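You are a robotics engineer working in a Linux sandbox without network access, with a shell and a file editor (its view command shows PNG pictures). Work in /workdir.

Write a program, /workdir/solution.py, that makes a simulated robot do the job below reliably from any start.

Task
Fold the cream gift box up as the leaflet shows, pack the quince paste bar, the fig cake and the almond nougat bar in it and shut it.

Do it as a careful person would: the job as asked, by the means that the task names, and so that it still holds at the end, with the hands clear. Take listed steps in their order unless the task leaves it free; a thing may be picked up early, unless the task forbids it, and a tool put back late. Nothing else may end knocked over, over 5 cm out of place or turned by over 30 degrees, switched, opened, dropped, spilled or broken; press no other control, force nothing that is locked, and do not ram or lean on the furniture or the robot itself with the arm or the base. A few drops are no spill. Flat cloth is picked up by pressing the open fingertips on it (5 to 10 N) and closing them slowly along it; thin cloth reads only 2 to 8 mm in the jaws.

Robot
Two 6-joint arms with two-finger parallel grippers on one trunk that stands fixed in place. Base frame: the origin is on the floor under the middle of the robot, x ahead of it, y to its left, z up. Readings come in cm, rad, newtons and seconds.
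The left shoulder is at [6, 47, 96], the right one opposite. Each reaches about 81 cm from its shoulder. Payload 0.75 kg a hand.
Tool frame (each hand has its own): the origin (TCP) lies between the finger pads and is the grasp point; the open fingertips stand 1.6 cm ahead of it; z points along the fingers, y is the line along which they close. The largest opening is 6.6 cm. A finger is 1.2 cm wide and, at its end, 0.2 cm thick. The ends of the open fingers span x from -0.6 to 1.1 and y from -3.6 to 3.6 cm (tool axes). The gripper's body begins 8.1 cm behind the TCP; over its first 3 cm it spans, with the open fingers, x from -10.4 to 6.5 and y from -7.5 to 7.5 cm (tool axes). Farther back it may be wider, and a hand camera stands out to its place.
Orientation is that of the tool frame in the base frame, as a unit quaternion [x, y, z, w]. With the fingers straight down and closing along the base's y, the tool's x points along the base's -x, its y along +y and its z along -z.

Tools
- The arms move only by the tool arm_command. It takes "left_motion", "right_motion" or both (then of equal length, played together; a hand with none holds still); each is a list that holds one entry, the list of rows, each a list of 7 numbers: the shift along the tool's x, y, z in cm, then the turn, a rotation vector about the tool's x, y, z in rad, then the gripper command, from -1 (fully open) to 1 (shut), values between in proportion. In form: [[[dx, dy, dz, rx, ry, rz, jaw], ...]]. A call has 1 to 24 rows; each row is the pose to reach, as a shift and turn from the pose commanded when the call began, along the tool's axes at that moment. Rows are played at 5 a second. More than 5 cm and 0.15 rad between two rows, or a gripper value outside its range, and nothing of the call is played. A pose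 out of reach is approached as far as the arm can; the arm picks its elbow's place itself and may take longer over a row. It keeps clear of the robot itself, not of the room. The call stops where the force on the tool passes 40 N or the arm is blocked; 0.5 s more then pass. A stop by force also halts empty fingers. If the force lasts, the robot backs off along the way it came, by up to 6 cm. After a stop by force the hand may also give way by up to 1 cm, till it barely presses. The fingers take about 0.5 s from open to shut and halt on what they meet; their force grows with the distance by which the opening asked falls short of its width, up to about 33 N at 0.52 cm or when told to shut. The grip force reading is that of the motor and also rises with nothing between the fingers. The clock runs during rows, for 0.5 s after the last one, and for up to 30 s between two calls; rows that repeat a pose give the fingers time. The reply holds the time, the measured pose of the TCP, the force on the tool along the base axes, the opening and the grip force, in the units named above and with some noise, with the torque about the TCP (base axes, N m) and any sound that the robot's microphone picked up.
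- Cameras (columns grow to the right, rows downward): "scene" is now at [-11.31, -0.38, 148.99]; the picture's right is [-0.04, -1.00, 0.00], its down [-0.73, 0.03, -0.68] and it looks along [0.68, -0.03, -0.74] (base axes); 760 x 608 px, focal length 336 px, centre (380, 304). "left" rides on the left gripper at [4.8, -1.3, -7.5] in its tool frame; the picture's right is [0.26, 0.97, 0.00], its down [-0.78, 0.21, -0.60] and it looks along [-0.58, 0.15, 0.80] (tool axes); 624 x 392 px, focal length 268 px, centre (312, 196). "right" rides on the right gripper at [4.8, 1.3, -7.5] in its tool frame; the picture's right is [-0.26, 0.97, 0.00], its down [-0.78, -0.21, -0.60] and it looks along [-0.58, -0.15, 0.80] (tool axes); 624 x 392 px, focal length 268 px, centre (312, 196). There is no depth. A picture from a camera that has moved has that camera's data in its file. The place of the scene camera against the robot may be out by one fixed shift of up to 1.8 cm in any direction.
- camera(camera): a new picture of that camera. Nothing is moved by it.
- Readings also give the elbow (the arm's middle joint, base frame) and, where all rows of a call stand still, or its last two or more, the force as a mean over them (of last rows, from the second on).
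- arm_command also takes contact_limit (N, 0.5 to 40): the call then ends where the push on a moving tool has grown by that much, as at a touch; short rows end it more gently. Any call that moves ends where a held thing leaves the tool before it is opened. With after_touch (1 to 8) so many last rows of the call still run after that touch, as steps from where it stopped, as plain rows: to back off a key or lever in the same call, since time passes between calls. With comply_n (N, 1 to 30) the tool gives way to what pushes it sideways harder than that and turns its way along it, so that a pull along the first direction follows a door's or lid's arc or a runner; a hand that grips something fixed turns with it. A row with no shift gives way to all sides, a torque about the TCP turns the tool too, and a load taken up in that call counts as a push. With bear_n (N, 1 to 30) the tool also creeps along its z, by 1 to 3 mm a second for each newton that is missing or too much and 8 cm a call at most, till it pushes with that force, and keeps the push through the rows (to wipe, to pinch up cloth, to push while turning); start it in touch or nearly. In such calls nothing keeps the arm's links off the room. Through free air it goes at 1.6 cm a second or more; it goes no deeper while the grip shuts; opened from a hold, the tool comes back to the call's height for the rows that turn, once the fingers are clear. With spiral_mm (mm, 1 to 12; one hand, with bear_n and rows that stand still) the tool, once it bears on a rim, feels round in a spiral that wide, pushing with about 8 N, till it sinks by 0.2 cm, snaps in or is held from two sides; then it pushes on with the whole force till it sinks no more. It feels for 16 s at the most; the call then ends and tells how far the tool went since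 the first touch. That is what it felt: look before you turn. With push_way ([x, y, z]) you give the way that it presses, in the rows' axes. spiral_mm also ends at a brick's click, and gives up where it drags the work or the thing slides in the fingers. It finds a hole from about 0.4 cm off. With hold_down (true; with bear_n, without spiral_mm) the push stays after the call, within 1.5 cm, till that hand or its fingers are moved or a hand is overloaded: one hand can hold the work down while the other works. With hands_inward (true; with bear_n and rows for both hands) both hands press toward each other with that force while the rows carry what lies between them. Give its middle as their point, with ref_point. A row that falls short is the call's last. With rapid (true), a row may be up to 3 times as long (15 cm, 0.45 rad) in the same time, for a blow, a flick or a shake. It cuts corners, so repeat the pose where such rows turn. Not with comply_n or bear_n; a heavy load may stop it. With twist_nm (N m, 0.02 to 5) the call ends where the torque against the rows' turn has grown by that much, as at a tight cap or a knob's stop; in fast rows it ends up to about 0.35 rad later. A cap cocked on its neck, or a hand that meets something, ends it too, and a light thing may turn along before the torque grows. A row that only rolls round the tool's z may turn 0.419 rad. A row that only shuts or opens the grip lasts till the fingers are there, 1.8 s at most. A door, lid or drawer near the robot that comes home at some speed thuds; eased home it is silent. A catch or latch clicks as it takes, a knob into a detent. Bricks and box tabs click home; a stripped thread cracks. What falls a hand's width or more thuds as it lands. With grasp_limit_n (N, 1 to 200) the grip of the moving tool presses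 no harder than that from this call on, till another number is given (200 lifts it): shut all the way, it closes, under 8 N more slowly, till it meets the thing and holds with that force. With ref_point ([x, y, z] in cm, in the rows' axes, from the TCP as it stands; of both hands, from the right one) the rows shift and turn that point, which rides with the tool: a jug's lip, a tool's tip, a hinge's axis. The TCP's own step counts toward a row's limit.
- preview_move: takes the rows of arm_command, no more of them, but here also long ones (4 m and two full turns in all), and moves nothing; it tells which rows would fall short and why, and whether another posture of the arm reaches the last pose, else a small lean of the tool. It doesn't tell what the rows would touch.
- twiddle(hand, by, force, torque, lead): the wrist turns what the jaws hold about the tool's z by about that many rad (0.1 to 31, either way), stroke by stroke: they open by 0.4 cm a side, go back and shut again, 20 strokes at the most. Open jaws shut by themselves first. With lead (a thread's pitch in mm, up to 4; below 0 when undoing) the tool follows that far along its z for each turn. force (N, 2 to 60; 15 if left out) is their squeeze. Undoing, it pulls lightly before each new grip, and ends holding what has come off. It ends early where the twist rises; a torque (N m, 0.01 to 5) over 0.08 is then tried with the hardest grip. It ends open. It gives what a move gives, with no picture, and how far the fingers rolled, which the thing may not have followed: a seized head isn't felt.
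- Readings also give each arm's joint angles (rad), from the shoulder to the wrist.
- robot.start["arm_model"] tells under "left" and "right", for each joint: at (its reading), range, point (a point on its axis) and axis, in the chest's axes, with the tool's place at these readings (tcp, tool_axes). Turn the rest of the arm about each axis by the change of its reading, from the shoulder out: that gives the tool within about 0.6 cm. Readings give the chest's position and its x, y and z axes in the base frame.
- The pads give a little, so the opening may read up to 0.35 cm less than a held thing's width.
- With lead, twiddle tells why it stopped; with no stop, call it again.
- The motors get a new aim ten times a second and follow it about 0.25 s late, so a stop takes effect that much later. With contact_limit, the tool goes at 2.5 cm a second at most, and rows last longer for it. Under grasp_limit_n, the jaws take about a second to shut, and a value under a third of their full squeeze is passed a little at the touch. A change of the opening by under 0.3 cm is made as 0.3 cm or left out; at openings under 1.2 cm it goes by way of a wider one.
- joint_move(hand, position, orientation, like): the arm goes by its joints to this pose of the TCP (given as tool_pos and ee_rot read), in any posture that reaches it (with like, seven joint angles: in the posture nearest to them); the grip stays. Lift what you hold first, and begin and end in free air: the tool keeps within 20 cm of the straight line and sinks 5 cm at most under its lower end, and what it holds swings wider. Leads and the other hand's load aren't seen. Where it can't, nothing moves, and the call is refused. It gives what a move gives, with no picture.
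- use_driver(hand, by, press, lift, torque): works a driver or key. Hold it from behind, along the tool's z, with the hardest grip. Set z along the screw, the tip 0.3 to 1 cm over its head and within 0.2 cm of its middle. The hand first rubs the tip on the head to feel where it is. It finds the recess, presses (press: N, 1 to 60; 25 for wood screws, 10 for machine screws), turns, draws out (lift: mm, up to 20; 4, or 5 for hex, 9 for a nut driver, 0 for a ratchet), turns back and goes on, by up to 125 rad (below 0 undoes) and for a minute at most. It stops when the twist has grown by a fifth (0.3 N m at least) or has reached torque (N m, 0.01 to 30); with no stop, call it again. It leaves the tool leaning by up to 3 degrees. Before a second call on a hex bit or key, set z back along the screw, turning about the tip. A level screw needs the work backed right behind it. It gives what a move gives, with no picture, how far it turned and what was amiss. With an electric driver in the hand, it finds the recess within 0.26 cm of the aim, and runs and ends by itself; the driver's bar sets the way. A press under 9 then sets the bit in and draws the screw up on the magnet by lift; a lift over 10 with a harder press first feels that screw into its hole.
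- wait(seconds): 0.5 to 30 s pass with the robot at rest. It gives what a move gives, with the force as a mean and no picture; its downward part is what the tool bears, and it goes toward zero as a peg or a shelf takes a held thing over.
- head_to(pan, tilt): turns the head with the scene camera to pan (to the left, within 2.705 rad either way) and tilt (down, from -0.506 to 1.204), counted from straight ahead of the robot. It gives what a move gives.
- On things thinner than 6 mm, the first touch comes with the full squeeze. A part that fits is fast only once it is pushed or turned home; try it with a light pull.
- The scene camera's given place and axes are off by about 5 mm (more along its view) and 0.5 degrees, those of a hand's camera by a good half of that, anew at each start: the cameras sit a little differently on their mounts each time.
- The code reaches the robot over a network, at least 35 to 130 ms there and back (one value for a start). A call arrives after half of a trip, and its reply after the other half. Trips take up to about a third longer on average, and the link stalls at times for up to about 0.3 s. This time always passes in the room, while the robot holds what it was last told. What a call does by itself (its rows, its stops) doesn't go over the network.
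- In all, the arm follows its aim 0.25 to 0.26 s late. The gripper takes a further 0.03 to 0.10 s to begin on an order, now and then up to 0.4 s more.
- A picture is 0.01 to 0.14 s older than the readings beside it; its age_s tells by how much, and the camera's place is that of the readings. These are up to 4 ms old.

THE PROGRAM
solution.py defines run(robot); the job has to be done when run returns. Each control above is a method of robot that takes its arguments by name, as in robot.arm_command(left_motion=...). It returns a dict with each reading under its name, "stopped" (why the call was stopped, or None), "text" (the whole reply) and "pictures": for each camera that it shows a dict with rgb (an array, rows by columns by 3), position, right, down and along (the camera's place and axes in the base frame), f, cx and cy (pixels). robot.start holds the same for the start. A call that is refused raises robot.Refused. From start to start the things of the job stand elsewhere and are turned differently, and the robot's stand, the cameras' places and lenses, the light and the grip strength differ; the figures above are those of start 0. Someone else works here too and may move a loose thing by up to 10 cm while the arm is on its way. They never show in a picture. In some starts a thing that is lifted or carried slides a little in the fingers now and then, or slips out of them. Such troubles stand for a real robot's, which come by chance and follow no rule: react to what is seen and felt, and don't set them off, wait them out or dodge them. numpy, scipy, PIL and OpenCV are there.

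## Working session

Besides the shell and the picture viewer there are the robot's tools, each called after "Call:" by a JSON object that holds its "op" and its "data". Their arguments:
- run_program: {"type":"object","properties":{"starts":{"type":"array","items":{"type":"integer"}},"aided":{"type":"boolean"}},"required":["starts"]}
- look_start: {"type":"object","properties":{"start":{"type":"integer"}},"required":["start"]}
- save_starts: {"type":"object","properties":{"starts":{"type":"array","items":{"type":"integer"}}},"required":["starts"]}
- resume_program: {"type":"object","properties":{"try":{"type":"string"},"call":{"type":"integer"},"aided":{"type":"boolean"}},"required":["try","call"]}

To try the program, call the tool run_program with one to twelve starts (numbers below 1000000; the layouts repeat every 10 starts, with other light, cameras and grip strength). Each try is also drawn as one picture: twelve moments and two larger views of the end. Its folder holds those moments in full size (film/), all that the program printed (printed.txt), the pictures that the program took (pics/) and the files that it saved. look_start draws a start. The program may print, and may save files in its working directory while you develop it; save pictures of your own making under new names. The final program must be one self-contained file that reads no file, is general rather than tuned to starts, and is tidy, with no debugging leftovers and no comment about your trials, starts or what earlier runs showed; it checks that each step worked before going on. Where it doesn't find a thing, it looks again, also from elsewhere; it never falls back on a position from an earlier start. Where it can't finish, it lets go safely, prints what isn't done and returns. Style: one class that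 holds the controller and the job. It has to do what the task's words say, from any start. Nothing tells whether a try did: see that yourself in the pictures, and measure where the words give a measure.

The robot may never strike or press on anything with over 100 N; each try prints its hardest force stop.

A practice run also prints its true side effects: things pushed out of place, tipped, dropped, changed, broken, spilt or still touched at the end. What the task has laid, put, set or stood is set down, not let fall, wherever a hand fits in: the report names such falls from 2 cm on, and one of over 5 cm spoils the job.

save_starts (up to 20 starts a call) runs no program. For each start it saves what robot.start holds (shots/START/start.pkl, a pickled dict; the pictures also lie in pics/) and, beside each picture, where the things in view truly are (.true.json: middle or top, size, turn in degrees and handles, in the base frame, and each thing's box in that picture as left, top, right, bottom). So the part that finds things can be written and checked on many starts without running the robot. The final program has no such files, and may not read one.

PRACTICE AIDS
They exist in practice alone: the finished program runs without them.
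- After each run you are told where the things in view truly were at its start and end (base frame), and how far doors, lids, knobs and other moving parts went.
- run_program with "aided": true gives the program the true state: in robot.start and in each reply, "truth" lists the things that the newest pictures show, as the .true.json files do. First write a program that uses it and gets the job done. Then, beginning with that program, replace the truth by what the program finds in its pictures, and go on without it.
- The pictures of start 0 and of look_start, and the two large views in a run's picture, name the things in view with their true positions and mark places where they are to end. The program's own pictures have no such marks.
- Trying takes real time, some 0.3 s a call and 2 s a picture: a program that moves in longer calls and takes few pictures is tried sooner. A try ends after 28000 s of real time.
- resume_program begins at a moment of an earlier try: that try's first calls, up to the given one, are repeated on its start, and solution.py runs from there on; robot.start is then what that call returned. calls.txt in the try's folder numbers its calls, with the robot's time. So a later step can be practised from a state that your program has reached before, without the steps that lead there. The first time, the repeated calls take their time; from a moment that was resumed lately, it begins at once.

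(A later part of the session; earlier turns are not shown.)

```bash
cd /workdir && cat src/a_head.py src/b_core.py
```

```text
"""Folds a roll-end gift box from its flat blank, packs three sweets in it and shuts it.

Lengths are in cm, angles in degrees (joint angles in rad), forces in N. The box frame has its
origin on the table under the middle of the box's floor, u to the right, v to the lid, z up.
"""
import itertools

import cv2
import numpy as np
from scipy.ndimage import gaussian_filter, map_coordinates
from scipy.optimize import least_squares
from scipy.spatial.transform import Rotation

HANDS = {"left": -1, "right": 1}
OTHER = {"left": "right", "right": "left"}
UP = np.array([0.0, 0.0, 1.0])


class Failure(Exception):
    """A step of the job could not be done."""


class OutOfReach(Failure):
    """An arm cannot take the pose asked of it."""


def unit(v):
    return np.asarray(v, float) / np.linalg.norm(v)


def wrap(angle, period=360.0):
    return (angle + period / 2) % period - period / 2


def cosd(angle):
    return np.cos(np.radians(angle))


def sind(angle):
    return np.sin(np.radians(angle))


def rx(angle):
    c, s = cosd(angle), sind(angle)
    return np.array([[1, 0, 0], [0, c, -s], [0, s, c]])


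def ry(angle):
    c, s = cosd(angle), sind(angle)
    return np.array([[c, 0, s], [0, 1, 0], [-s, 0, c]])


def rz(angle):
    c, s = cosd(angle), sind(angle)
    return np.array([[c, -s, 0], [s, c, 0], [0, 0, 1]])


def from_rotvec(v):
    return cv2.Rodrigues(np.array(v, float))[0]


def to_rotvec(matrix):
    return Rotation.from_matrix(matrix).as_rotvec()


# ---------------------------------------------------------------------------------------- arms

SHOULDER = np.array([6.0, -47.0, 96.0])
MIRROR = np.diag([1.0, -1.0, 1.0])
FINGERS_DOWN = np.diag([-1.0, 1.0, -1.0])
FLANGE = np.array([[0.0, 0, 1], [0, 1, 0], [-1, 0, 0]])
TIP = np.array([0.36, 0.0, 1.6])  # midway between the fingertips, in the tool frame
OPEN = 6.6
HAND_CORNERS = np.array([(x, y, z) for x, reach, z in ((-10.4, 2.3, -9.5), (-2.8, 7.5, -8.1), (2.5, 7.5, -8.1), (6.5, 2.4, -7.2))
                         for y in (-reach, reach)])
JOINT_LAG = np.array([0.002, 0.0135, 0.007, 0.003, 0.003, 0.003])  # friction over stiffness
JOINT_SAG = np.array([0.0, 0.013, -0.006, 0.0, 0.005, 0.0])
JOINT_STIFFNESS = np.array([85.0, 280.0, 270.0, 45.0, 100.0, 15.0])  # N m / rad


def lean(azimuth, elevation, roll=0.0):
    """Tool axes with the wrist in this direction from the fingertips; at roll 0 the jaws are level."""
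    return rz(azimuth + 180) @ ry(elevation - 90) @ FINGERS_DOWN @ rz(roll)


def forward(hand, q):
    """Fingertip point and tool axes at these joint angles."""
    a = np.degrees(q)
    upper = rz(a[0]) @ ry(a[1])
    fore = upper @ ry(a[2] - 90)
    axes = fore @ rx(a[3]) @ ry(a[4]) @ rx(a[5]) @ FLANGE
    tip = SHOULDER + upper @ [6, 0, 30] + fore @ [30, 0, 0] + axes @ (TIP + [0, 0, 20])
    return (MIRROR @ tip, MIRROR @ axes @ MIRROR) if hand == "left" else (tip, axes)


def inverse(hand, tip, axes):
    """Joint angles for this fingertip point and these tool axes."""
    if hand == "left":
        tip, axes = MIRROR @ tip, MIRROR @ axes @ MIRROR
    wrist = tip - axes @ (TIP + [0, 0, 20]) - SHOULDER
    upper, fore, crook = np.hypot(6, 30), 30.0, np.arctan2(6, 30)
    if np.linalg.norm(wrist) > 59.9:
        raise OutOfReach(f"the {hand} arm is too short")
    bend = np.arccos((wrist @ wrist - upper ** 2 - fore ** 2) / (2 * upper * fore))
    waist = np.arctan2(wrist[1], wrist[0])
    shoulder = (np.arctan2(np.hypot(*wrist[:2]), wrist[2]) - crook
                - np.arctan2(fore * np.sin(bend), upper + fore * np.cos(bend)))
    local = (rz(np.degrees(waist)) @ ry(np.degrees(shoulder + bend + crook) - 90)).T @ axes
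    pitch = np.arccos(np.clip(local[0, 2], -1, 1))
    twist = np.arctan2(local[1, 2], -local[2, 2])
    jaws = (rx(np.degrees(twist)) @ ry(np.degrees(pitch))).T @ local[:, 1]
    roll = np.arctan2(jaws[2], jaws[1])
    if shoulder > 1.17 or not 0.1 < pitch < 2.12 or max(abs(twist), abs(roll)) > 2.95:
        raise OutOfReach(f"a joint of the {hand} arm is at its limit: {np.round([shoulder, twist, pitch, roll], 2)}")
    return np.array([waist, shoulder, bend + crook, twist, pitch, roll])


def command_row(start, end, jaw):
    """The row of an arm command that leads from one (tip, axes) to another."""
    shift = start[1].T @ (end[0] - end[1] @ TIP - start[0]) + TIP
    return np.r_[shift, to_rotvec(start[1].T @ end[1]), np.clip(1 - 2 * jaw / OPEN, -1, 1)].tolist()


def within_row(hand, start, end):
    """The joint angles as far from start toward end as one row may go."""
    row = command_row(forward(hand, start), forward(hand, end), 0.0)
    return start + (end - start) / max(1.0, np.linalg.norm(row[:3]) / 4.8, np.linalg.norm(row[3:6]) / 0.143)


def levers(hand, q):
    """For each joint, how the fingertip point moves per radian."""
    tip = forward(hand, q)[0]
    return np.array([forward(hand, q + 1e-5 * e)[0] - tip for e in np.eye(6)]) / 1e-5


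# ----------------------------------------------------------------------------------------- box

CARD = 0.3
HALF_DEPTH = 5.75
LID_HINGE = np.array([0.0, 5.8, 5.43])
FRONT = np.array([0.0, -1.0, 0.0])


def both_halves(points):
    return points + [(-u, v) for u, v in points[::-1]]


def make_panels():
    """Each panel's parent, a point on its crease, the way outward from it, and its flat outline."""
    panels = {
        "floor": (None, (0, 0), (1, 0), both_halves([(10.33, -5.75), (10.33, 5.75)])),
        "front": ("floor", (0, -5.75), (0, -1), both_halves([(9.98, -11.05), (9.98, -5.75)])),
        "back": ("floor", (0, 5.75), (0, 1), both_halves([(9.98, 5.75), (9.98, 11.03)])),
        "lid": ("back", (0, 11.03), (0, 1), both_halves([(9.2, 11.03), (9.2, 22.2)])),
        "tuck": ("lid", (0, 22.2), (0, 1), both_halves([(8.85, 22.2), (8.85, 25.2), (8.3, 26.4), (7.0, 26.95)])),
    }
    ear = [(9.98, 5.95), (15.0, 5.95), (15.5, 6.2), (15.5, 9.3), (12.8, 10.7), (9.98, 10.95)]
    for hand, side in HANDS.items():
        for name, parent, outline in (
                ("front ear", "front", [(u, -v) for u, v in ear]),
                ("back ear", "back", ear),
                ("outer", "floor", [(10.33, -5.75), (15.64, -5.75), (15.64, 5.75), (10.33, 5.75)]),
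                ("top", f"{hand} outer", [(15.64, -5.6), (16.3, -5.6), (16.3, 5.6), (15.64, 5.6)]),
                ("inner", f"{hand} top", [(16.3, -5.45), (21.6, -5.3), (21.6, 5.3), (16.3, 5.45)]),
                ("wing", "lid", [(9.2, 11.1), (11.2, 12.2), (13.0, 14.6), (13.8, 17.2), (13.8, 20.3), (9.2, 21.6)])):
            panels[f"{hand} {name}"] = (parent, (side * outline[0][0], 0), (side, 0),
                                        [(side * u, v) for u, v in outline])
    return {name: (parent, np.array([*point, CARD / 2]), np.array([*way, 0.0]),
                   np.array([(u, v, CARD / 2) for u, v in outline]))
            for name, (parent, point, way, outline) in panels.items()}


PANELS = make_panels()


def panel_frames(folds):
    """For each panel, the turn and shift that take its flat points to where these folds put them."""
    frames = {None: (np.eye(3), np.zeros(3))}
    for name, (parent, point, way, _) in PANELS.items():
        turn, shift = frames[parent]
        fold = from_rotvec(np.array([way[1], -way[0], 0]) * np.radians(folds.get(name, 0.0)))
        frames[name] = (turn @ fold, shift + turn @ (point - fold @ point))
    return frames


def rim_samples(outline, spacing=0.4):
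    """Points along a convex outline, with the edge's direction and its outward normal at each."""
    rows = []
    for a, b in zip(outline, np.roll(outline, -1, 0)):
        count = int(np.linalg.norm(b - a) / spacing)
        normal = np.cross(unit(b - a), UP)
        normal *= np.sign(normal @ (a - outline.mean(0)))
        rows += [(a + (b - a) * (k + 0.5) / count, unit(b - a), normal) for k in range(count)]
    return np.array(rows)


RIMS = {name: rim_samples(panel[3]) for name, panel in PANELS.items()}
RIM_OWNER = np.concatenate([np.full(len(rim), k) for k, rim in enumerate(RIMS.values())])
RIM = np.concatenate(list(RIMS.values()))


def folded(folds, points, owners):
    """Flat points of the blank, each on the panel with that number, after folding."""
    frames = panel_frames(folds)
    turns = np.array([frames[name][0] for name in PANELS])
    shifts = np.array([frames[name][1] for name in PANELS])
    return np.einsum("nij,nj->ni", turns[owners], points) + shifts[owners]


# ------------------------------------------------------------------------------------ pictures

# outlines of the two fingertips as the right hand's camera sees them, in the tool frame
FINGER_OUTLINES = np.array([[(0.6, 4.15, 1.62), (0.88, 3.3, 1.62), (-0.16, 3.3, 1.62), (-1.21, 3.68, 1.62)],
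                            [(0.6, -4.37, 1.62), (0.88, -3.3, 1.62), (-0.16, -3.3, 1.62), (-1.3, -4.04, 1.62)]])


def project(view, pose, points):
    """Pixels of these points for a camera at this pose (position, axes); nan behind the camera."""
    d = (points - pose[0]) @ pose[1]
    depth = np.where(d[..., 2:] > 1.0, d[..., 2:], np.nan)
    return view["centre"] + view["f"] * d[..., :2] / depth


def on_plane(view, pose, pixels, height):
    """The points at this height that these pixels show; far away for pixels above the horizon."""
    rays = (pixels - view["centre"]) / view["f"] @ pose[1][:, :2].T + pose[1][:, 2]
    return pose[0] + rays * (height - pose[0][2]) / np.minimum(rays[..., 2:], -1e-3)


def sample(image, pixels):
    pixels = np.nan_to_num(pixels, nan=-9.0)
    return map_coordinates(image, [pixels[..., 1], pixels[..., 0]], order=1, cval=0.0)


def silhouette(view, pose, folds):
    """Mask of the pixels that the card covers."""
    mask = np.zeros(view["blue"].shape, np.uint8)
    frames = panel_frames(folds)
    for name, panel in PANELS.items():
        turn, shift = frames[name]
        corners = np.concatenate([panel[3] + CARD / 2 * UP, panel[3] - CARD / 2 * UP]) @ turn.T + shift
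        pixels = project(view, pose, corners)
        if np.isfinite(pixels).all():
            cv2.fillConvexPoly(mask, cv2.convexHull(np.int32(pixels * 16)), 1, shift=4)
    return mask


def match_rim(view, pose, folds, reach):
    """Finds the card's edge against the table within reach pixels of where it is expected.

    Returns the flat points that were found, their panels, their pixels and the edge's normals.
    """
    def seen(points):
        return project(view, pose, folded(folds, points, RIM_OWNER))

    middle = seen(RIM[:, 0])
    normal = (seen(RIM[:, 0] + 0.05 * RIM[:, 1]) - middle)[:, ::-1] * [1, -1]
    normal /= np.linalg.norm(normal, axis=1, keepdims=True) + 1e-9
    normal *= np.sign(((seen(RIM[:, 0] + 0.05 * RIM[:, 2]) - middle) * normal).sum(1))[:, None]
    face = np.sign(((seen(RIM[:, 0] + 0.05 * UP) - middle) * normal).sum(1))
    points = RIM[:, 0] + np.nan_to_num(face)[:, None] * CARD / 2 * UP
    pixels = seen(points)
    covered = silhouette(view, pose, folds).astype(np.float32)
    keep = np.isfinite(pixels + normal).all(1)
    keep &= (sample(covered, pixels + 2 * normal) < 0.3) & (sample(covered, pixels + 4 * normal) < 0.3)
    points, owners, pixels, normal = points[keep], RIM_OWNER[keep], pixels[keep], normal[keep]

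    steps = np.arange(-reach - 3, reach + 3.1, 0.5)
    line = pixels[:, None] + normal[:, None] * steps[:, None]
    blue, card, wood = (sample(view[key], line) for key in ("blue", "card", "wood"))
    drop = (blue[:, 4:-8] - blue[:, 8:-4]) * (card[:, :-12] > 0.5) * (wood[:, 12:] > 0.5)
    best = np.argmax(drop * np.exp(-0.5 * (steps[6:-6] / reach) ** 2), 1).clip(1, drop.shape[1] - 2)
    before, peak, after = (drop[np.arange(len(best)), best + k] for k in (-1, 0, 1))
    offset = steps[6:-6][best] + 0.5 * np.clip(0.5 * (before - after) / np.minimum(before - 2 * peak + after, -1e-3), -1, 1)
    good = peak > 14
    return points[good], owners[good], (pixels + normal * offset[:, None])[good], normal[good]


def edge_support(view, slopes, pose, folds, names):
    """How much of the rim of these panels, and of those that hang on them, lies on edges in the picture."""
    family = set(names)
    for child, panel in PANELS.items():
        family |= {child} if panel[0] in family else set()
    own = np.isin(RIM_OWNER, [k for k, panel in enumerate(PANELS) if panel in family])
    first, second = (project(view, pose, folded(folds, RIM[own, 0] + k * RIM[own, 1], RIM_OWNER[own])) for k in (0, 0.4))
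    along = np.nan_to_num(second - first)
    length = np.linalg.norm(along, axis=1)
    normal = along[:, ::-1] * [1, -1] / (length[:, None] + 1e-9)
    reach = 2 if view["camera"] in HANDS else 1
    right, down = (sample(slope, first[:, None] + normal[:, None] * np.arange(-reach, reach + 1)[:, None])
                   for slope in slopes)
    across = abs(right * normal[:, :1] + down * normal[:, 1:]) - 0.5 * abs(right * normal[:, 1:] - down * normal[:, :1])
    return (across.max(1) / 0.04).clip(0, 1) @ np.minimum(length, 1)


def align(views, state, spread, reaches):
    """Fits the parameters x so that the card's outline lies on its edges in all the views.

    state(x) gives the cameras' poses in the box frame and the folds; spread is how far each
    parameter may well be from zero. Returns x, its covariance and the number of edge points that fit.
    """
    x = np.zeros(len(spread))
    prior = np.diag(1 / np.square(spread))
    information, fitting = prior, 0
    for reach in reaches:
        poses, folds = state(x)
        matches = [match_rim(view, pose, folds, reach) for view, pose in zip(views, poses)]

        def errors(y):
            poses, folds = state(y)
            return np.nan_to_num(np.concatenate([
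                ((project(view, pose, folded(folds, points, owners)) - pixels) * normal).sum(1)
                for view, pose, (points, owners, pixels, normal) in zip(views, poses, matches)]))

        error = errors(x)
        slopes = np.column_stack([(errors(x + 1e-3 * s * e) - error) / (1e-3 * s)
                                  for s, e in zip(spread, np.eye(len(x)))])
        for _ in range(5):
            weight = 0.2 / ((0.2 * reach) ** 2 + error ** 2)
            information = slopes.T @ (slopes * weight[:, None]) + prior
            step = -np.linalg.solve(information, slopes.T @ (weight * error) + prior @ x)
            x, error = x + step, error + slopes @ step
        fitting = int((abs(error) < 1.0).sum())
    return x, np.linalg.inv(information), fitting


def find_finger(view, pixels):
    """How far a fingertip's outline lies in the picture from these pixels."""
    points, normals = [], []
    for a, b in zip(pixels, pixels[1:]):
        normal = unit((b - a)[::-1] * [1, -1])
        normals += [normal * np.sign(normal @ (a - pixels.mean(0)))] * 12
        points += list(a + (b - a) * np.linspace(0.1, 0.9, 12)[:, None])
    points, normals = np.array(points), np.array(normals)
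    shift = np.zeros(2)
    for span, step in ((24, 1.0), (1.2, 0.15)):
        grid = shift + np.array(list(itertools.product(np.arange(-span, span + 0.01, step), repeat=2)))
< truncated lines 338-574 >
...to the layers that the searches use."""
        picture = self.robot.camera(camera=camera)["pictures"][camera]
        rgb = gaussian_filter(picture["rgb"].astype(np.float32), (0.7, 0.7, 0))
        bright = (rgb[..., 0] > 150) & (rgb[..., 2] > 0.64 * rgb[..., 0])
        if camera not in self.white and bright.sum() > 3000:
            self.white[camera] = np.median(rgb[bright], 0)
        red, green, blue = np.moveaxis(rgb * 205 / self.white.get(camera, np.array([210, 200, 180])), -1, 0)
        axes = Rotation.from_matrix(np.column_stack([picture[key] for key in ("right", "down", "along")])).as_matrix()
        view = {"camera": camera, "f": picture["f"], "centre": np.array([picture["cx"], picture["cy"]]) - 0.5,
                "mount": (np.array(picture["position"]), axes), "q": None,
                "red": red, "green": green, "blue": blue,
                "card": np.float32((blue > 0.66 * red) & (red > 78) & (green > 0.8 * red)),
                "wood": np.float32((blue < 0.6 * red) & (red > 40) & (green < 0.88 * red))}
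        if camera in HANDS:
            view["q"] = self.joints(camera)
            tip, tool = forward(camera, view["q"])
            view["mount"] = (tool.T @ (view["mount"][0] - tip) + TIP, tool.T @ axes)
        return view

    @staticmethod
    def mounted(view, error):
        return view["mount"][0] + error[:3], view["mount"][1] @ from_rotvec(error[3:])

    def camera_pose(self, view, offset=None, mount_error=None):
        """Where the camera truly was, in the base frame."""
        camera = view["camera"]
        position, axes = self.mounted(view, (mount_error or self.mount_error)[camera])
        if camera not in HANDS:
            return position, axes
        tip, tool = forward(camera, view["q"] + (offset or self.offset)[camera])
        return tip + tool @ (position - TIP), tool @ axes

    @staticmethod
    def in_box_frame(pose, origin, yaw):
        return rz(-yaw) @ (pose[0] - origin), rz(-yaw) @ pose[1]

    def search_blank(self, view):
        """Looks for the flat blank's shape all over the table, and for the table's height by its size."""
        pose, best = self.camera_pose(view), (0.0, None, None)
        heights = [self.origin[2]] if self.stations else np.arange(66.0, 84.0, 2.0)
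        shapes = {}
        for yaw in range(-180, 180, 4):
            shape = np.zeros((65, 65), np.uint8)
            for panel in PANELS.values():
                cv2.fillConvexPoly(shape, np.int32(((panel[3] @ rz(yaw).T)[:, 1::-1] + 32) * 16), 1, shift=4)
            ring = cv2.dilate(shape, np.ones((7, 7), np.uint8)) - shape
            shapes[yaw] = np.float32(shape / shape.sum() - ring / ring.sum())
        for height in heights:
            signs = np.float32(to_table(view, pose, height, "card", 1.0) - to_table(view, pose, height, "wood", 1.0))
            for yaw, shape in shapes.items():
                _, score, _, (column, row) = cv2.minMaxLoc(cv2.matchTemplate(signs, shape, cv2.TM_CCORR))
                if score > best[0]:
                    best = (score, np.array([MAP_X[0] + row + 32, MAP_Y[0] + column + 32, height]), yaw)
        if best[0] < 0.85:
            return False
        _, self.origin, self.yaw = best
        return self.track([view], reaches=(6, 4, 3, 2), slack=2.0) > 60

    def track(self, views, free=(), reaches=(12, 8, 5, 3, 2), slack=1.0):
        """Refines the box's place and the folds named in free; returns how many edge points agree."""
        cameras = [self.camera_pose(view) for view in views]

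        def unpack(x):
            return (self.origin + [x[0], x[1], 0], self.yaw + x[2],
                    {**self.folds, **{name: self.folds.get(name, 0.0) + d for name, d in zip(free, x[3:])}})

        def state(x):
            origin, yaw, folds = unpack(x)
            return [self.in_box_frame(camera, origin, yaw) for camera in cameras], folds

        x, _, fitting = align(views, state, np.r_[slack, slack, 3 * slack, [6.0] * len(free)], reaches)
        self.origin, self.yaw, self.folds = unpack(x)
        return fitting

    def sight(self, view):
        """Notes where the camera stood against the flat blank, and where it saw the fingertips."""
        position, axes = self.in_box_frame(self.camera_pose(view), self.origin, self.yaw)
        own = view["camera"] in HANDS

        def state(x):
            return [(position + x[:3], from_rotvec(x[3:]) @ axes)], {}

        spread = [1.0] * 3 + [0.06] * 3 if own else [3.0] * 3 + [0.04] * 3
        x, covariance, fitting = align([view], state, np.array(spread),
                                       (35, 25, 15, 8, 5, 3, 2) if own else (6, 4, 3, 2))
        note = {key: view[key] for key in ("camera", "q", "mount", "f", "centre")}
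        if fitting > 45:
            noise = np.diag(np.square([0.05] * 3 + [0.002] * 3)) if own else 0.0
            self.sightings.append({**note, "pose": state(x)[0][0], "station": len(self.stations) - 1,
                                   "weight": np.linalg.inv(np.linalg.cholesky(covariance + noise))})
        if own and self.width(view["camera"]) > OPEN - 0.1:
            for outline in FINGER_OUTLINES * [1, HANDS[view["camera"]], 1]:
                pixels = project(view, view["mount"], outline)
                self.fingertips.append({**note, "point": outline[1:3].mean(0), "pixel": find_finger(view, pixels)
                                        + project(view, view["mount"], outline[1:3].mean(0))})

    def calibrate(self):
        """Fits joint offsets, camera mounts, table height and the blank's places to all the sightings."""
        spread = np.r_[[0.04] * 12, ([0.25] * 3 + [0.005] * 3) * 2, [1.2] * 3 + [0.009] * 3]

        def unpack(x):
            return (dict(zip(HANDS, x[:12].reshape(2, 6))), dict(zip(self.mount_error, x[12:30].reshape(3, 6))),
                    x[30], x[31:].reshape(-1, 3))

        def errors(x):
            offset, mount_error, height, stations = unpack(x)
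            rows = [x[:30] / spread]
            for note in self.sightings:
                bx, by, yaw = stations[note["station"]]
                position, axes = self.in_box_frame(self.camera_pose(note, offset, mount_error), [bx, by, height], yaw)
                rows.append(note["weight"] @ np.r_[position - note["pose"][0], to_rotvec(axes @ note["pose"][1].T)])
            for note in self.fingertips:
                mount = self.mounted(note, mount_error[note["camera"]])
                rows.append((project(note, mount, note["point"]) - note["pixel"]) / 1.5)
            return np.concatenate(rows)

        start = np.r_[np.ravel(list(self.offset.values())), np.ravel(list(self.mount_error.values())),
                      self.origin[2], np.ravel(self.stations)]
        fit = least_squares(errors, start, loss="soft_l1", f_scale=2.0, x_scale="jac", max_nfev=30)
        offset, self.mount_error, height, stations = unpack(fit.x)
        for hand in HANDS:
            self.goal[hand] = self.goal[hand] + offset[hand] - self.offset[hand]
        self.offset, self.stations = offset, list(stations)
        self.origin, self.yaw = np.array([*stations[-1][:2], height]), stations[-1][2]
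        return fit

    def find_blank(self):
        """Finds the flat blank in the scene camera, moving the arms out of the way if need be."""
        for attempt in range(3):
            view = self.take("scene")
            if self.search_blank(view):
                return view
            self.fly({hand: (*self.room_pose(hand, (26, -44, 99 + 3 * attempt - self.origin[2]), -170, 85), OPEN) for hand in HANDS})
        raise Failure("the flat box is not to be seen")

    def survey(self, poses):
        """Takes pictures of the blank from these poses of both hands and calibrates the robot with them."""
        for _ in range(3):
            view = self.find_blank()
            origin, yaw, count = self.origin, self.yaw, len(self.sightings)
            self.stations.append(np.array([*origin[:2], yaw]))
            self.sight(view)
            for pose in poses:
                self.fly({hand: (*self.room_pose(hand, *pose), OPEN) for hand in HANDS})
                for hand in HANDS:
                    self.sight(self.take(hand))
            self.park()
            self.find_blank()
            if np.linalg.norm(self.origin - origin) < 0.3 and abs(wrap(self.yaw - yaw)) < 1.0:
                return self.calibrate()
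            del self.sightings[count:], self.stations[-1]
        raise Failure("the box does not lie still")

    def map_table(self, view):
        """Notes the part of the table that is seen to be there, and where the things at its back begin."""
        pose = self.camera_pose(view)
        wood = np.uint8((to_table(view, pose, self.origin[2], "wood", 1.0) > 0.5) & (abs(np.arange(*MAP_Y)) < 48))
        _, labels, stats, _ = cv2.connectedComponentsWithStats(cv2.morphologyEx(wood, cv2.MORPH_OPEN, np.ones((3, 3))))
        areas = stats[1:, cv2.CC_STAT_AREA]
        rows, columns = np.nonzero(np.isin(labels, 1 + np.flatnonzero(areas > 0.25 * areas.max())))
        self.table = cv2.convexHull(np.float32(np.c_[rows + MAP_X[0], columns + MAP_Y[0]]))
        blank = silhouette(view, self.in_box_frame(pose, self.origin, self.yaw), self.folds)
        view["other"] = view["card"] * (1 - cv2.dilate(blank, np.ones((7, 7), np.uint8)))
        x = np.arange(*MAP_X, 0.5)
        middle = abs(np.arange(*MAP_Y, 0.5)) < 25
        blocked = (to_table(view, pose, self.origin[2], "other")[:, middle] > 0.5).sum(1) > 16
        self.far = x[np.argmax((blocked & (x > 50)) | (x > 80))]

    # ------------------------------------------------------------------------- moving the blank

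    def work_place(self):
        """Origin and yaw for the box, lid away from the robot; the flat blank lies a little askew, to leave room for the hand."""
        x = max(37.0, self.table[..., 0].min() + 8.5)
        if self.folds.get("back", 0) > 30:
            return np.array([x + 0.5, 0.0, self.origin[2]]), -90.0
        if self.folds.get("front", 0) > 22:
            return np.array([min(self.far - 28.0, x - 0.5), -1.0, self.origin[2]]), -90.0
        return np.array([min(self.far - 28.8, x - 0.5), 2.0, self.origin[2]]), -76.0

    def blank_path(self, middle, turn, count):
        """The blank's origin and yaw while its middle goes straight to this place and it turns so far."""
        start = self.at(BLANK_MIDDLE)
        return [(start + part * (middle - start) - rz(self.yaw + part * turn) @ BLANK_MIDDLE, self.yaw + part * turn)
                for part in np.linspace(0, 1, count)]

    def plan_drag(self, middle, turn):
        """The two points, as far apart as can be, by which the hands can take the blank along that path."""
        path = self.blank_path(middle, turn, 4)
        farthest = [(origin + RIM[::4, 0] @ rz(yaw).T)[:, 0].max() for origin, yaw in path]
        if max(farthest) > max(self.far - 1.0, farthest[0] + 0.1):
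            return None
        tracks = {hand: [] for hand in HANDS}
        for hand, point in itertools.product(HANDS, PRESS_POINTS):
            track = np.array([origin + rz(yaw) @ point for origin, yaw in path])
            try:
                for tip in track:
                    inverse(hand, tip, self.drag_axes(hand))
            except OutOfReach:
                continue
            if all(tip[0] > 28 and cv2.pointPolygonTest(self.table, tuple(map(float, tip[:2])), True) > 1 for tip in track):
                tracks[hand].append((point, track))
        pairs = [(np.linalg.norm(a - b), {"left": a, "right": b})
                 for (a, left), (b, right) in itertools.product(tracks["left"], tracks["right"])
                 if (left - right)[:, 1].min() > 9]
        apart, points = max(pairs, key=lambda pair: pair[0], default=(0, None))
        return points if apart > 22 or abs(turn) < 15 else None

    def drag_axes(self, hand):
        return self.room_pose(hand, (0, 0, 0), -112, 58)[1]

    def drag(self, points, middle, turn):
        """Presses two fingertips on the blank and slides it over the table."""
        path = self.blank_path(middle, turn, 9)
        tracks = {hand: np.array([origin + rz(yaw) @ point for origin, yaw in path]) + 0.3 * UP
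                  for hand, point in points.items()}
        self.fly({hand: (track[0] + 7 * UP, self.drag_axes(hand), 0.0) for hand, track in tracks.items()})
        self.move_both({hand: [(track[0] + 1.5 * UP,)] for hand, track in tracks.items()}, step=1.5, settle=True)
        self.move_both({hand: [(track[0],), (None, None, None, -10 * UP)] for hand, track in tracks.items()}, step=0.5)
        pace = max(np.linalg.norm(np.diff(track, axis=0), axis=1).max() for track in tracks.values())
        paths = {}
        for hand, track in tracks.items():
            fine = np.array([np.interp(np.linspace(0, 8, int(8 * pace) + 4), range(9), c) for c in track.T]).T
            paths[hand] = [(b, None, None, 5 * (b - a) / (np.linalg.norm(b - a) + 0.05) - 10 * UP)
                           for a, b in zip(fine, fine[1:])]
        self.play({hand: [(inverse(hand, tip, self.drag_axes(hand)), 0.0, push) for tip, _, _, push in path]
                   for hand, path in paths.items()}, hold=1)
        self.move_both({hand: [(self.where(hand)[0], None, None, np.zeros(3)), (self.where(hand)[0] + 7 * UP,)]
                        for hand in HANDS}, step=2.0)
        self.origin, self.yaw = path[-1]

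    def place_blank(self):
        """Slides and turns the flat blank to where both arms can work on it, with its lid away from the robot."""
        for _ in range(12):
            self.map_table(self.find_blank())
            origin, yaw = self.work_place()
            goal, needed = origin + rz(yaw) @ BLANK_MIDDLE, wrap(yaw - self.yaw)
            pivot = np.array([min(self.far - 26.5, 43.0), 0.0, self.origin[2]])
            if abs(needed) < 4 and np.linalg.norm(self.origin - origin) < 1.5:
                return
            for limit in (60, 48, 36, 24, 12, 0):
                turn = np.clip(needed, -limit, limit)
                middle = goal if turn == needed else pivot
                points = self.plan_drag(middle, turn)
                if points:
                    self.drag(points, middle, turn)
                    self.park()
                    break
        raise Failure("the flat box could not be brought into place")

    def prepare(self):
        self.robot.head_to(pan=0.0, tilt=0.95)
        self.park()
        self.survey([((36, -14, 20), -130, 85, 0), ((42, -15, 16), -100, 62, 35), ((33, -13, 17), -130, 60, 80)])
        self.map_table(self.find_blank())
        self.mark("surveyed")
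        self.clear_room(list(WRAPPERS))
        self.mark("cleared")
        self.place_blank()
        self.survey([((38, -17, 9), -90, 35, 90), ((48, -14, 11), -90, 45, 90), ((36, -11, 11), -110, 65, 0),
                     ((38, -12, 13), -150, 55, 60)])
        self.ready = True
```

```bash
cd /workdir && sed -n 330,395p src/a_head.py && sed -n 1,180p src/b_core.py
```

```text
    for a, b in zip(pixels, pixels[1:]):
        normal = unit((b - a)[::-1] * [1, -1])
        normals += [normal * np.sign(normal @ (a - pixels.mean(0)))] * 12
        points += list(a + (b - a) * np.linspace(0.1, 0.9, 12)[:, None])
    points, normals = np.array(points), np.array(normals)
    shift = np.zeros(2)
    for span, step in ((24, 1.0), (1.2, 0.15)):
        grid = shift + np.array(list(itertools.product(np.arange(-span, span + 0.01, step), repeat=2)))
        inside, outside = (sample(view["red"], grid[:, None] + points + k * normals) for k in (-1, 1))
        dark = sample(view["red"], grid[:, None] + points - 4 * normals) < 70
        shift = grid[np.argmax((np.sqrt((outside - inside).clip(0)) * dark).sum(1))]
    return shift


# ------------------------------------------------------------------------------------- packets

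WRAPPERS = {"quince paste bar": (0.585, 0.304, 0.111), "fig cake": (0.385, 0.23, 0.385),
            "almond nougat bar": (0.308, 0.452, 0.24)}  # shares of red, green and blue
PACKET = np.array([7.8, 4.2, 2.1])


def grasp_height(axes):
    """How far over the table the fingertips' middle has to be, so that the lower one keeps off it."""
    return 0.8 + 0.6 * abs(axes[2, 1])


def colours(view, pose, points):
    """The shares of red, green and blue that the view shows at these points, and their brightness."""
    pixels = project(view, pose, points)
    rgb = np.stack([sample(view[key], pixels) for key in ("red", "green", "blue")], -1)
    light = rgb.sum(-1)
    return rgb / (light[..., None] + 1), light


def has_hue(name, shares, light):
    """Which of these colours may be the packet's wrapper, in glare or in shade."""
    tint, wanted = shares - 1 / 3, np.array(WRAPPERS[name]) - 1 / 3
    along = tint @ unit(wanted)
    return (light > 60) & (along > 0.3 * np.linalg.norm(wanted)) & (along > 0.78 * np.linalg.norm(tint, axis=-1))


def match_packet(view, pose, name, middle, span, cell, yaws, far):
    """Looks for a packet's top, a white label in a frame of its wrapper's colour, within span of this point.

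    The leaflet, which begins at x = far, is left out. Returns how well it fits, and its x, y and yaw.
    """
    half, reach = int(6 / cell), int((span + 6) / cell)
    x, y = np.mgrid[-reach:reach + 1, -reach:reach + 1] * cell
    shares, light = colours(view, pose, middle + np.dstack([x, y, 0 * x]))
    wrapper, white = (np.clip(1.6 - np.linalg.norm(shares - colour, axis=2) / 0.06, 0, 1) for colour in (WRAPPERS[name], 1 / 3))
    layers = np.float32(np.dstack([wrapper, white * np.clip(light / 200 - 0.7, 0, 1), has_hue(name, shares, light)]))
    layers[middle[0] + x > np.where(abs(middle[1] + y) < 32, far, 72)] = 0
    x, y = np.mgrid[-half:half + 1, -half:half + 1] * cell
    best = (0.0, None)
    for yaw in yaws:
        along, across = abs(x * cosd(yaw) + y * sind(yaw)), abs(y * cosd(yaw) - x * sind(yaw))
        top, label = (np.clip(np.minimum(part * PACKET[0] - along, part * PACKET[1] - across) / cell + 0.5, 0, 1)
                      for part in (0.5, 0.35))
        round_it = np.maximum(along - PACKET[0] / 2, across - PACKET[1] / 2) > 1.4
        frame, label, round_it = (mask / mask.sum() for mask in (top - label, label, round_it))
        shape = np.float32(np.dstack([frame + 0.2 * label - round_it, 0.8 * label - 0.6 * frame - 0.2 * round_it,
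                                      0.5 * frame - 0.2 * round_it]))
        _, score, _, (column, row) = cv2.minMaxLoc(cv2.matchTemplate(layers, shape, cv2.TM_CCORR))
        if score > best[0]:
            best = (score, np.array([*(middle[:2] + (np.array([row, column]) + half - reach) * cell), yaw]))
    return best


def to_table(view, pose, height, key, cell=0.5):
    """A layer of the view as a map of the plane at this height: rows along x, columns along y."""
    x, y = np.meshgrid(np.arange(*MAP_X, cell), np.arange(*MAP_Y, cell), indexing="ij")
    return sample(view[key], project(view, pose, np.stack([x, y, np.full_like(x, height)], -1)))


MAP_X, MAP_Y = (-10.0, 95.0), (-70.0, 70.0)
PRESS_POINTS = [np.array([side * u, v, CARD]) for side in (-1, 1) for u, v in (
    (19, 0), (13, 0), (12.7, -8.3), (12.7, 8.3), (11.3, 18), (6, 24.5), (7, -8.4), (7, 13), (7, 0))]
BLANK_MIDDLE = np.array([0.0, 6.0, 0.0])
HOLD_FORCE = 17.0
NIP = 1.15  # the opening that holds a wing against the lid without flattening its crease
SLOTS = (-5.4, 0.0, 5.4)  # u of the packets in the box
ASIDE = np.array([22.0, -3.0, 15.0])  # where a hand is clear of the box, in the box frame


class BoxPacker:
    """Drives both arms and does the job."""

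    def __init__(self, robot):
        self.robot = robot
        self.reading = robot.start
        self.offset = {hand: np.zeros(6) for hand in HANDS}  # true joint angles less the readings
        self.mount_error = {camera: np.zeros(6) for camera in (*HANDS, "scene")}
        self.white = {}
        self.goal, self.aim, self.way, self.push, self.jaw = {}, {}, {}, {}, {}
        for hand in HANDS:
            self.resync(hand)
            self.jaw[hand] = self.width(hand)
        self.sightings, self.fingertips, self.stations = [], [], []
        self.origin, self.yaw, self.folds = np.zeros(3), 0.0, {}
        self.clicks, self.latched, self.ready = 0, set(), False

    # ------------------------------------------------------------------------------------ motion

    def joints(self, hand):
        return np.array(self.reading[f"{hand}_joint angles"])[[0, 1, 3, 4, 5, 6]]

    def width(self, hand):
        return self.reading[f"{hand}_gripper_width"]

    def where(self, hand):
        return forward(hand, self.joints(hand) + self.offset[hand])

    def resync(self, hand):
        """Takes the arm's measured posture as its commanded one, as the robot does after a stop."""
        self.goal[hand] = self.joints(hand) + self.offset[hand]
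        self.aim[hand] = self.joints(hand) - JOINT_SAG
        self.way[hand], self.push[hand] = np.zeros(6), np.zeros(3)

    def rows(self, hand, waypoints, step):
        """Straight lines through the waypoints (tip, axes, jaw, push), cut into rows; None keeps a value."""
        last = [*forward(hand, self.goal[hand]), self.jaw[hand], self.push[hand]]
        rows = []
        for waypoint in waypoints:
            tip, axes, jaw, push = [old if new is None else np.asarray(new, float)
                                    for old, new in itertools.zip_longest(last, waypoint)]
            turn = to_rotvec(last[1].T @ axes)
            count = int(np.ceil(max(1, np.linalg.norm(tip - last[0]) / step - 1e-6, np.linalg.norm(turn) / 0.11,
                                    np.linalg.norm(push - last[3]) / 5)))
            for part in np.arange(1, count + 1) / count:
                q = inverse(hand, last[0] + part * (tip - last[0]), last[1] @ from_rotvec(part * turn))
                rows.append((q, last[2] + part * (jaw - last[2]), last[3] + part * (push - last[3])))
            last = [tip, axes, jaw, push]
        return rows

    def joint_rows(self, hand, tip, axes, jaw):
        """Rows for a straight flight in which the wrist's joints turn evenly, so that it cannot flip."""
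        start, end = self.goal[hand], inverse(hand, tip, axes)
        first = last = forward(hand, start)
        rows, q = [], start
        for part in np.linspace(0, 1, 300)[1:-1]:
            q = q + (end - start) / 299
            q[:3] += np.linalg.solve(levers(hand, q)[:3].T, first[0] + part * (tip - first[0]) - forward(hand, q)[0])
            pose = forward(hand, q)
            if np.linalg.norm(pose[0] - last[0]) > 3.0 or np.linalg.norm(to_rotvec(last[1].T @ pose[1])) > 0.1:
                rows.append((q, jaw, np.zeros(3)))
                last = pose
        return rows + [(end, jaw, np.zeros(3))]

    def play(self, paths, hold=0, settle=False, **options):
        """Plays rows on one arm or both, leading each joint by its friction; False after a stop."""
        length = max(map(len, paths.values())) + hold
        for first in range(0, length, 24):
            motions = {}
            for hand, path in paths.items():
                start, motion = forward(hand, self.aim[hand]), []
                for k in range(first, min(first + 24, length)):
                    q, jaw, push = path[min(k, len(path) - 1)]
                    self.way[hand] = np.clip(self.way[hand] + (q - self.goal[hand]) / 0.002, -1, 1)
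                    self.aim[hand] = within_row(hand, self.aim[hand], q - self.offset[hand] - JOINT_SAG + JOINT_LAG * self.way[hand]
                                                + levers(hand, q) @ push / 100 / JOINT_STIFFNESS)
                    self.goal[hand], self.jaw[hand], self.push[hand] = q, float(jaw), push
                    motion.append(command_row(start, forward(hand, self.aim[hand]), jaw))
                motions[f"{hand}_motion"] = [motion]
            try:
                self.reading = self.robot.arm_command(**motions, **options)
            except self.robot.Refused as refusal:
                raise Failure(f"a move was refused: {refusal}") from refusal
            self.clicks += self.reading["text"].partition("heard:")[2].count("click")
            if self.reading["stopped"] or "out of reach" in self.reading["text"]:
                holding = {hand: [(self.goal[hand], self.jaw[hand], self.push[hand])] * 2
                           for hand in HANDS if hand not in paths and self.push[hand].any() and self.reading["stopped"]}
                for hand in HANDS if self.reading["stopped"] else paths:
                    self.resync(hand)
                if holding:
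                    self.play(holding)
                return False
        if settle:
            for hand in paths:
                error = self.joints(hand) + self.offset[hand] - self.goal[hand]
                self.aim[hand] = self.aim[hand] + 0.7 * error * (abs(self.way[hand]) > 0.99)
        return True

    def can_follow(self, hand, postures):
        """Asks the robot whether the arm can pass through these joint angles without meeting the robot itself."""
        postures = [*np.linspace(self.goal[hand], postures[0], 7)[1:-1], *postures]
        motion = [command_row(forward(hand, self.aim[hand]), forward(hand, q - self.offset[hand] - JOINT_SAG), OPEN)
                  for q in postures]
        try:
            return "fall short" not in self.robot.preview_move(**{f"{hand}_motion": [motion]})["text"]
        except self.robot.Refused:
            return False

    def move(self, hand, *waypoints, step=3.0, **options):
        return self.play({hand: self.rows(hand, waypoints, step)}, **options)

    def touch(self, hand, *waypoints, **options):
        """A move that has to reach its end."""
        if not self.move(hand, *waypoints, **options):
            raise Failure(f"the {hand} hand was stopped")

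    def move_both(self, waypoints, step=3.0, **options):
        """Moves the hands together, so that they pass each of their waypoints at the same time."""
        return self.play({hand: self.rows(hand, points, step) for hand, points in waypoints.items()}, **options)

    def fly(self, targets):
        """Takes hands through free air to (tip, axes, jaw)."""
        paths = {}
        for hand, target in targets.items():
            try:
                paths[hand] = self.rows(hand, [target], 3.5)
                if abs(np.diff([self.goal[hand]] + [row[0] for row in paths[hand]], axis=0)).max() > 0.3:
                    raise OutOfReach("the wrist would flip")
            except OutOfReach:
                paths[hand] = self.joint_rows(hand, *target[:3])
        if not self.play(paths, hold=1, settle=True):
            raise Failure("an arm was stopped on its way")

    def at(self, point):
        return self.origin + rz(self.yaw) @ point

    def in_box(self, hand):
        """Where the hand's fingertips are, in the box frame."""
        return rz(-self.yaw) @ (self.where(hand)[0] - self.origin)

    def pose(self, hand, point, axes, jaw=0.0, finger=(0, 0, 0), push=(0, 0, 0)):
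        """A waypoint from values in the box frame, given as for the right hand and mirrored for the left.

        The point is midway between the fingertips, or on the one that lies more in the direction finger.
        """
        flip = rz(self.yaw) @ np.diag([HANDS[hand], 1.0, 1.0])
        tip = point - axes[:, 1] * np.sign(axes[:, 1] @ finger) * jaw / 2
        return self.origin + flip @ tip, flip @ axes @ np.diag([1.0, HANDS[hand], 1.0]), jaw, flip @ push

    def room_pose(self, hand, point, azimuth, elevation, roll=0.0):
        """The same from values in the base frame, with the height counted from the table."""
        flip = MIRROR if hand == "left" else np.eye(3)
        return flip @ point + self.origin[2] * UP, flip @ lean(azimuth, elevation, roll) @ flip

    def park(self):
        self.fly({hand: (*self.room_pose(hand, (27, -41, 99 - self.origin[2]), -160, 85), OPEN) for hand in HANDS})

    # ------------------------------------------------------------------------------------ seeing

    def take(self, camera):
        """A new picture, white-balanced and split into the layers that the searches use."""
        picture = self.robot.camera(camera=camera)["pictures"][camera]
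```

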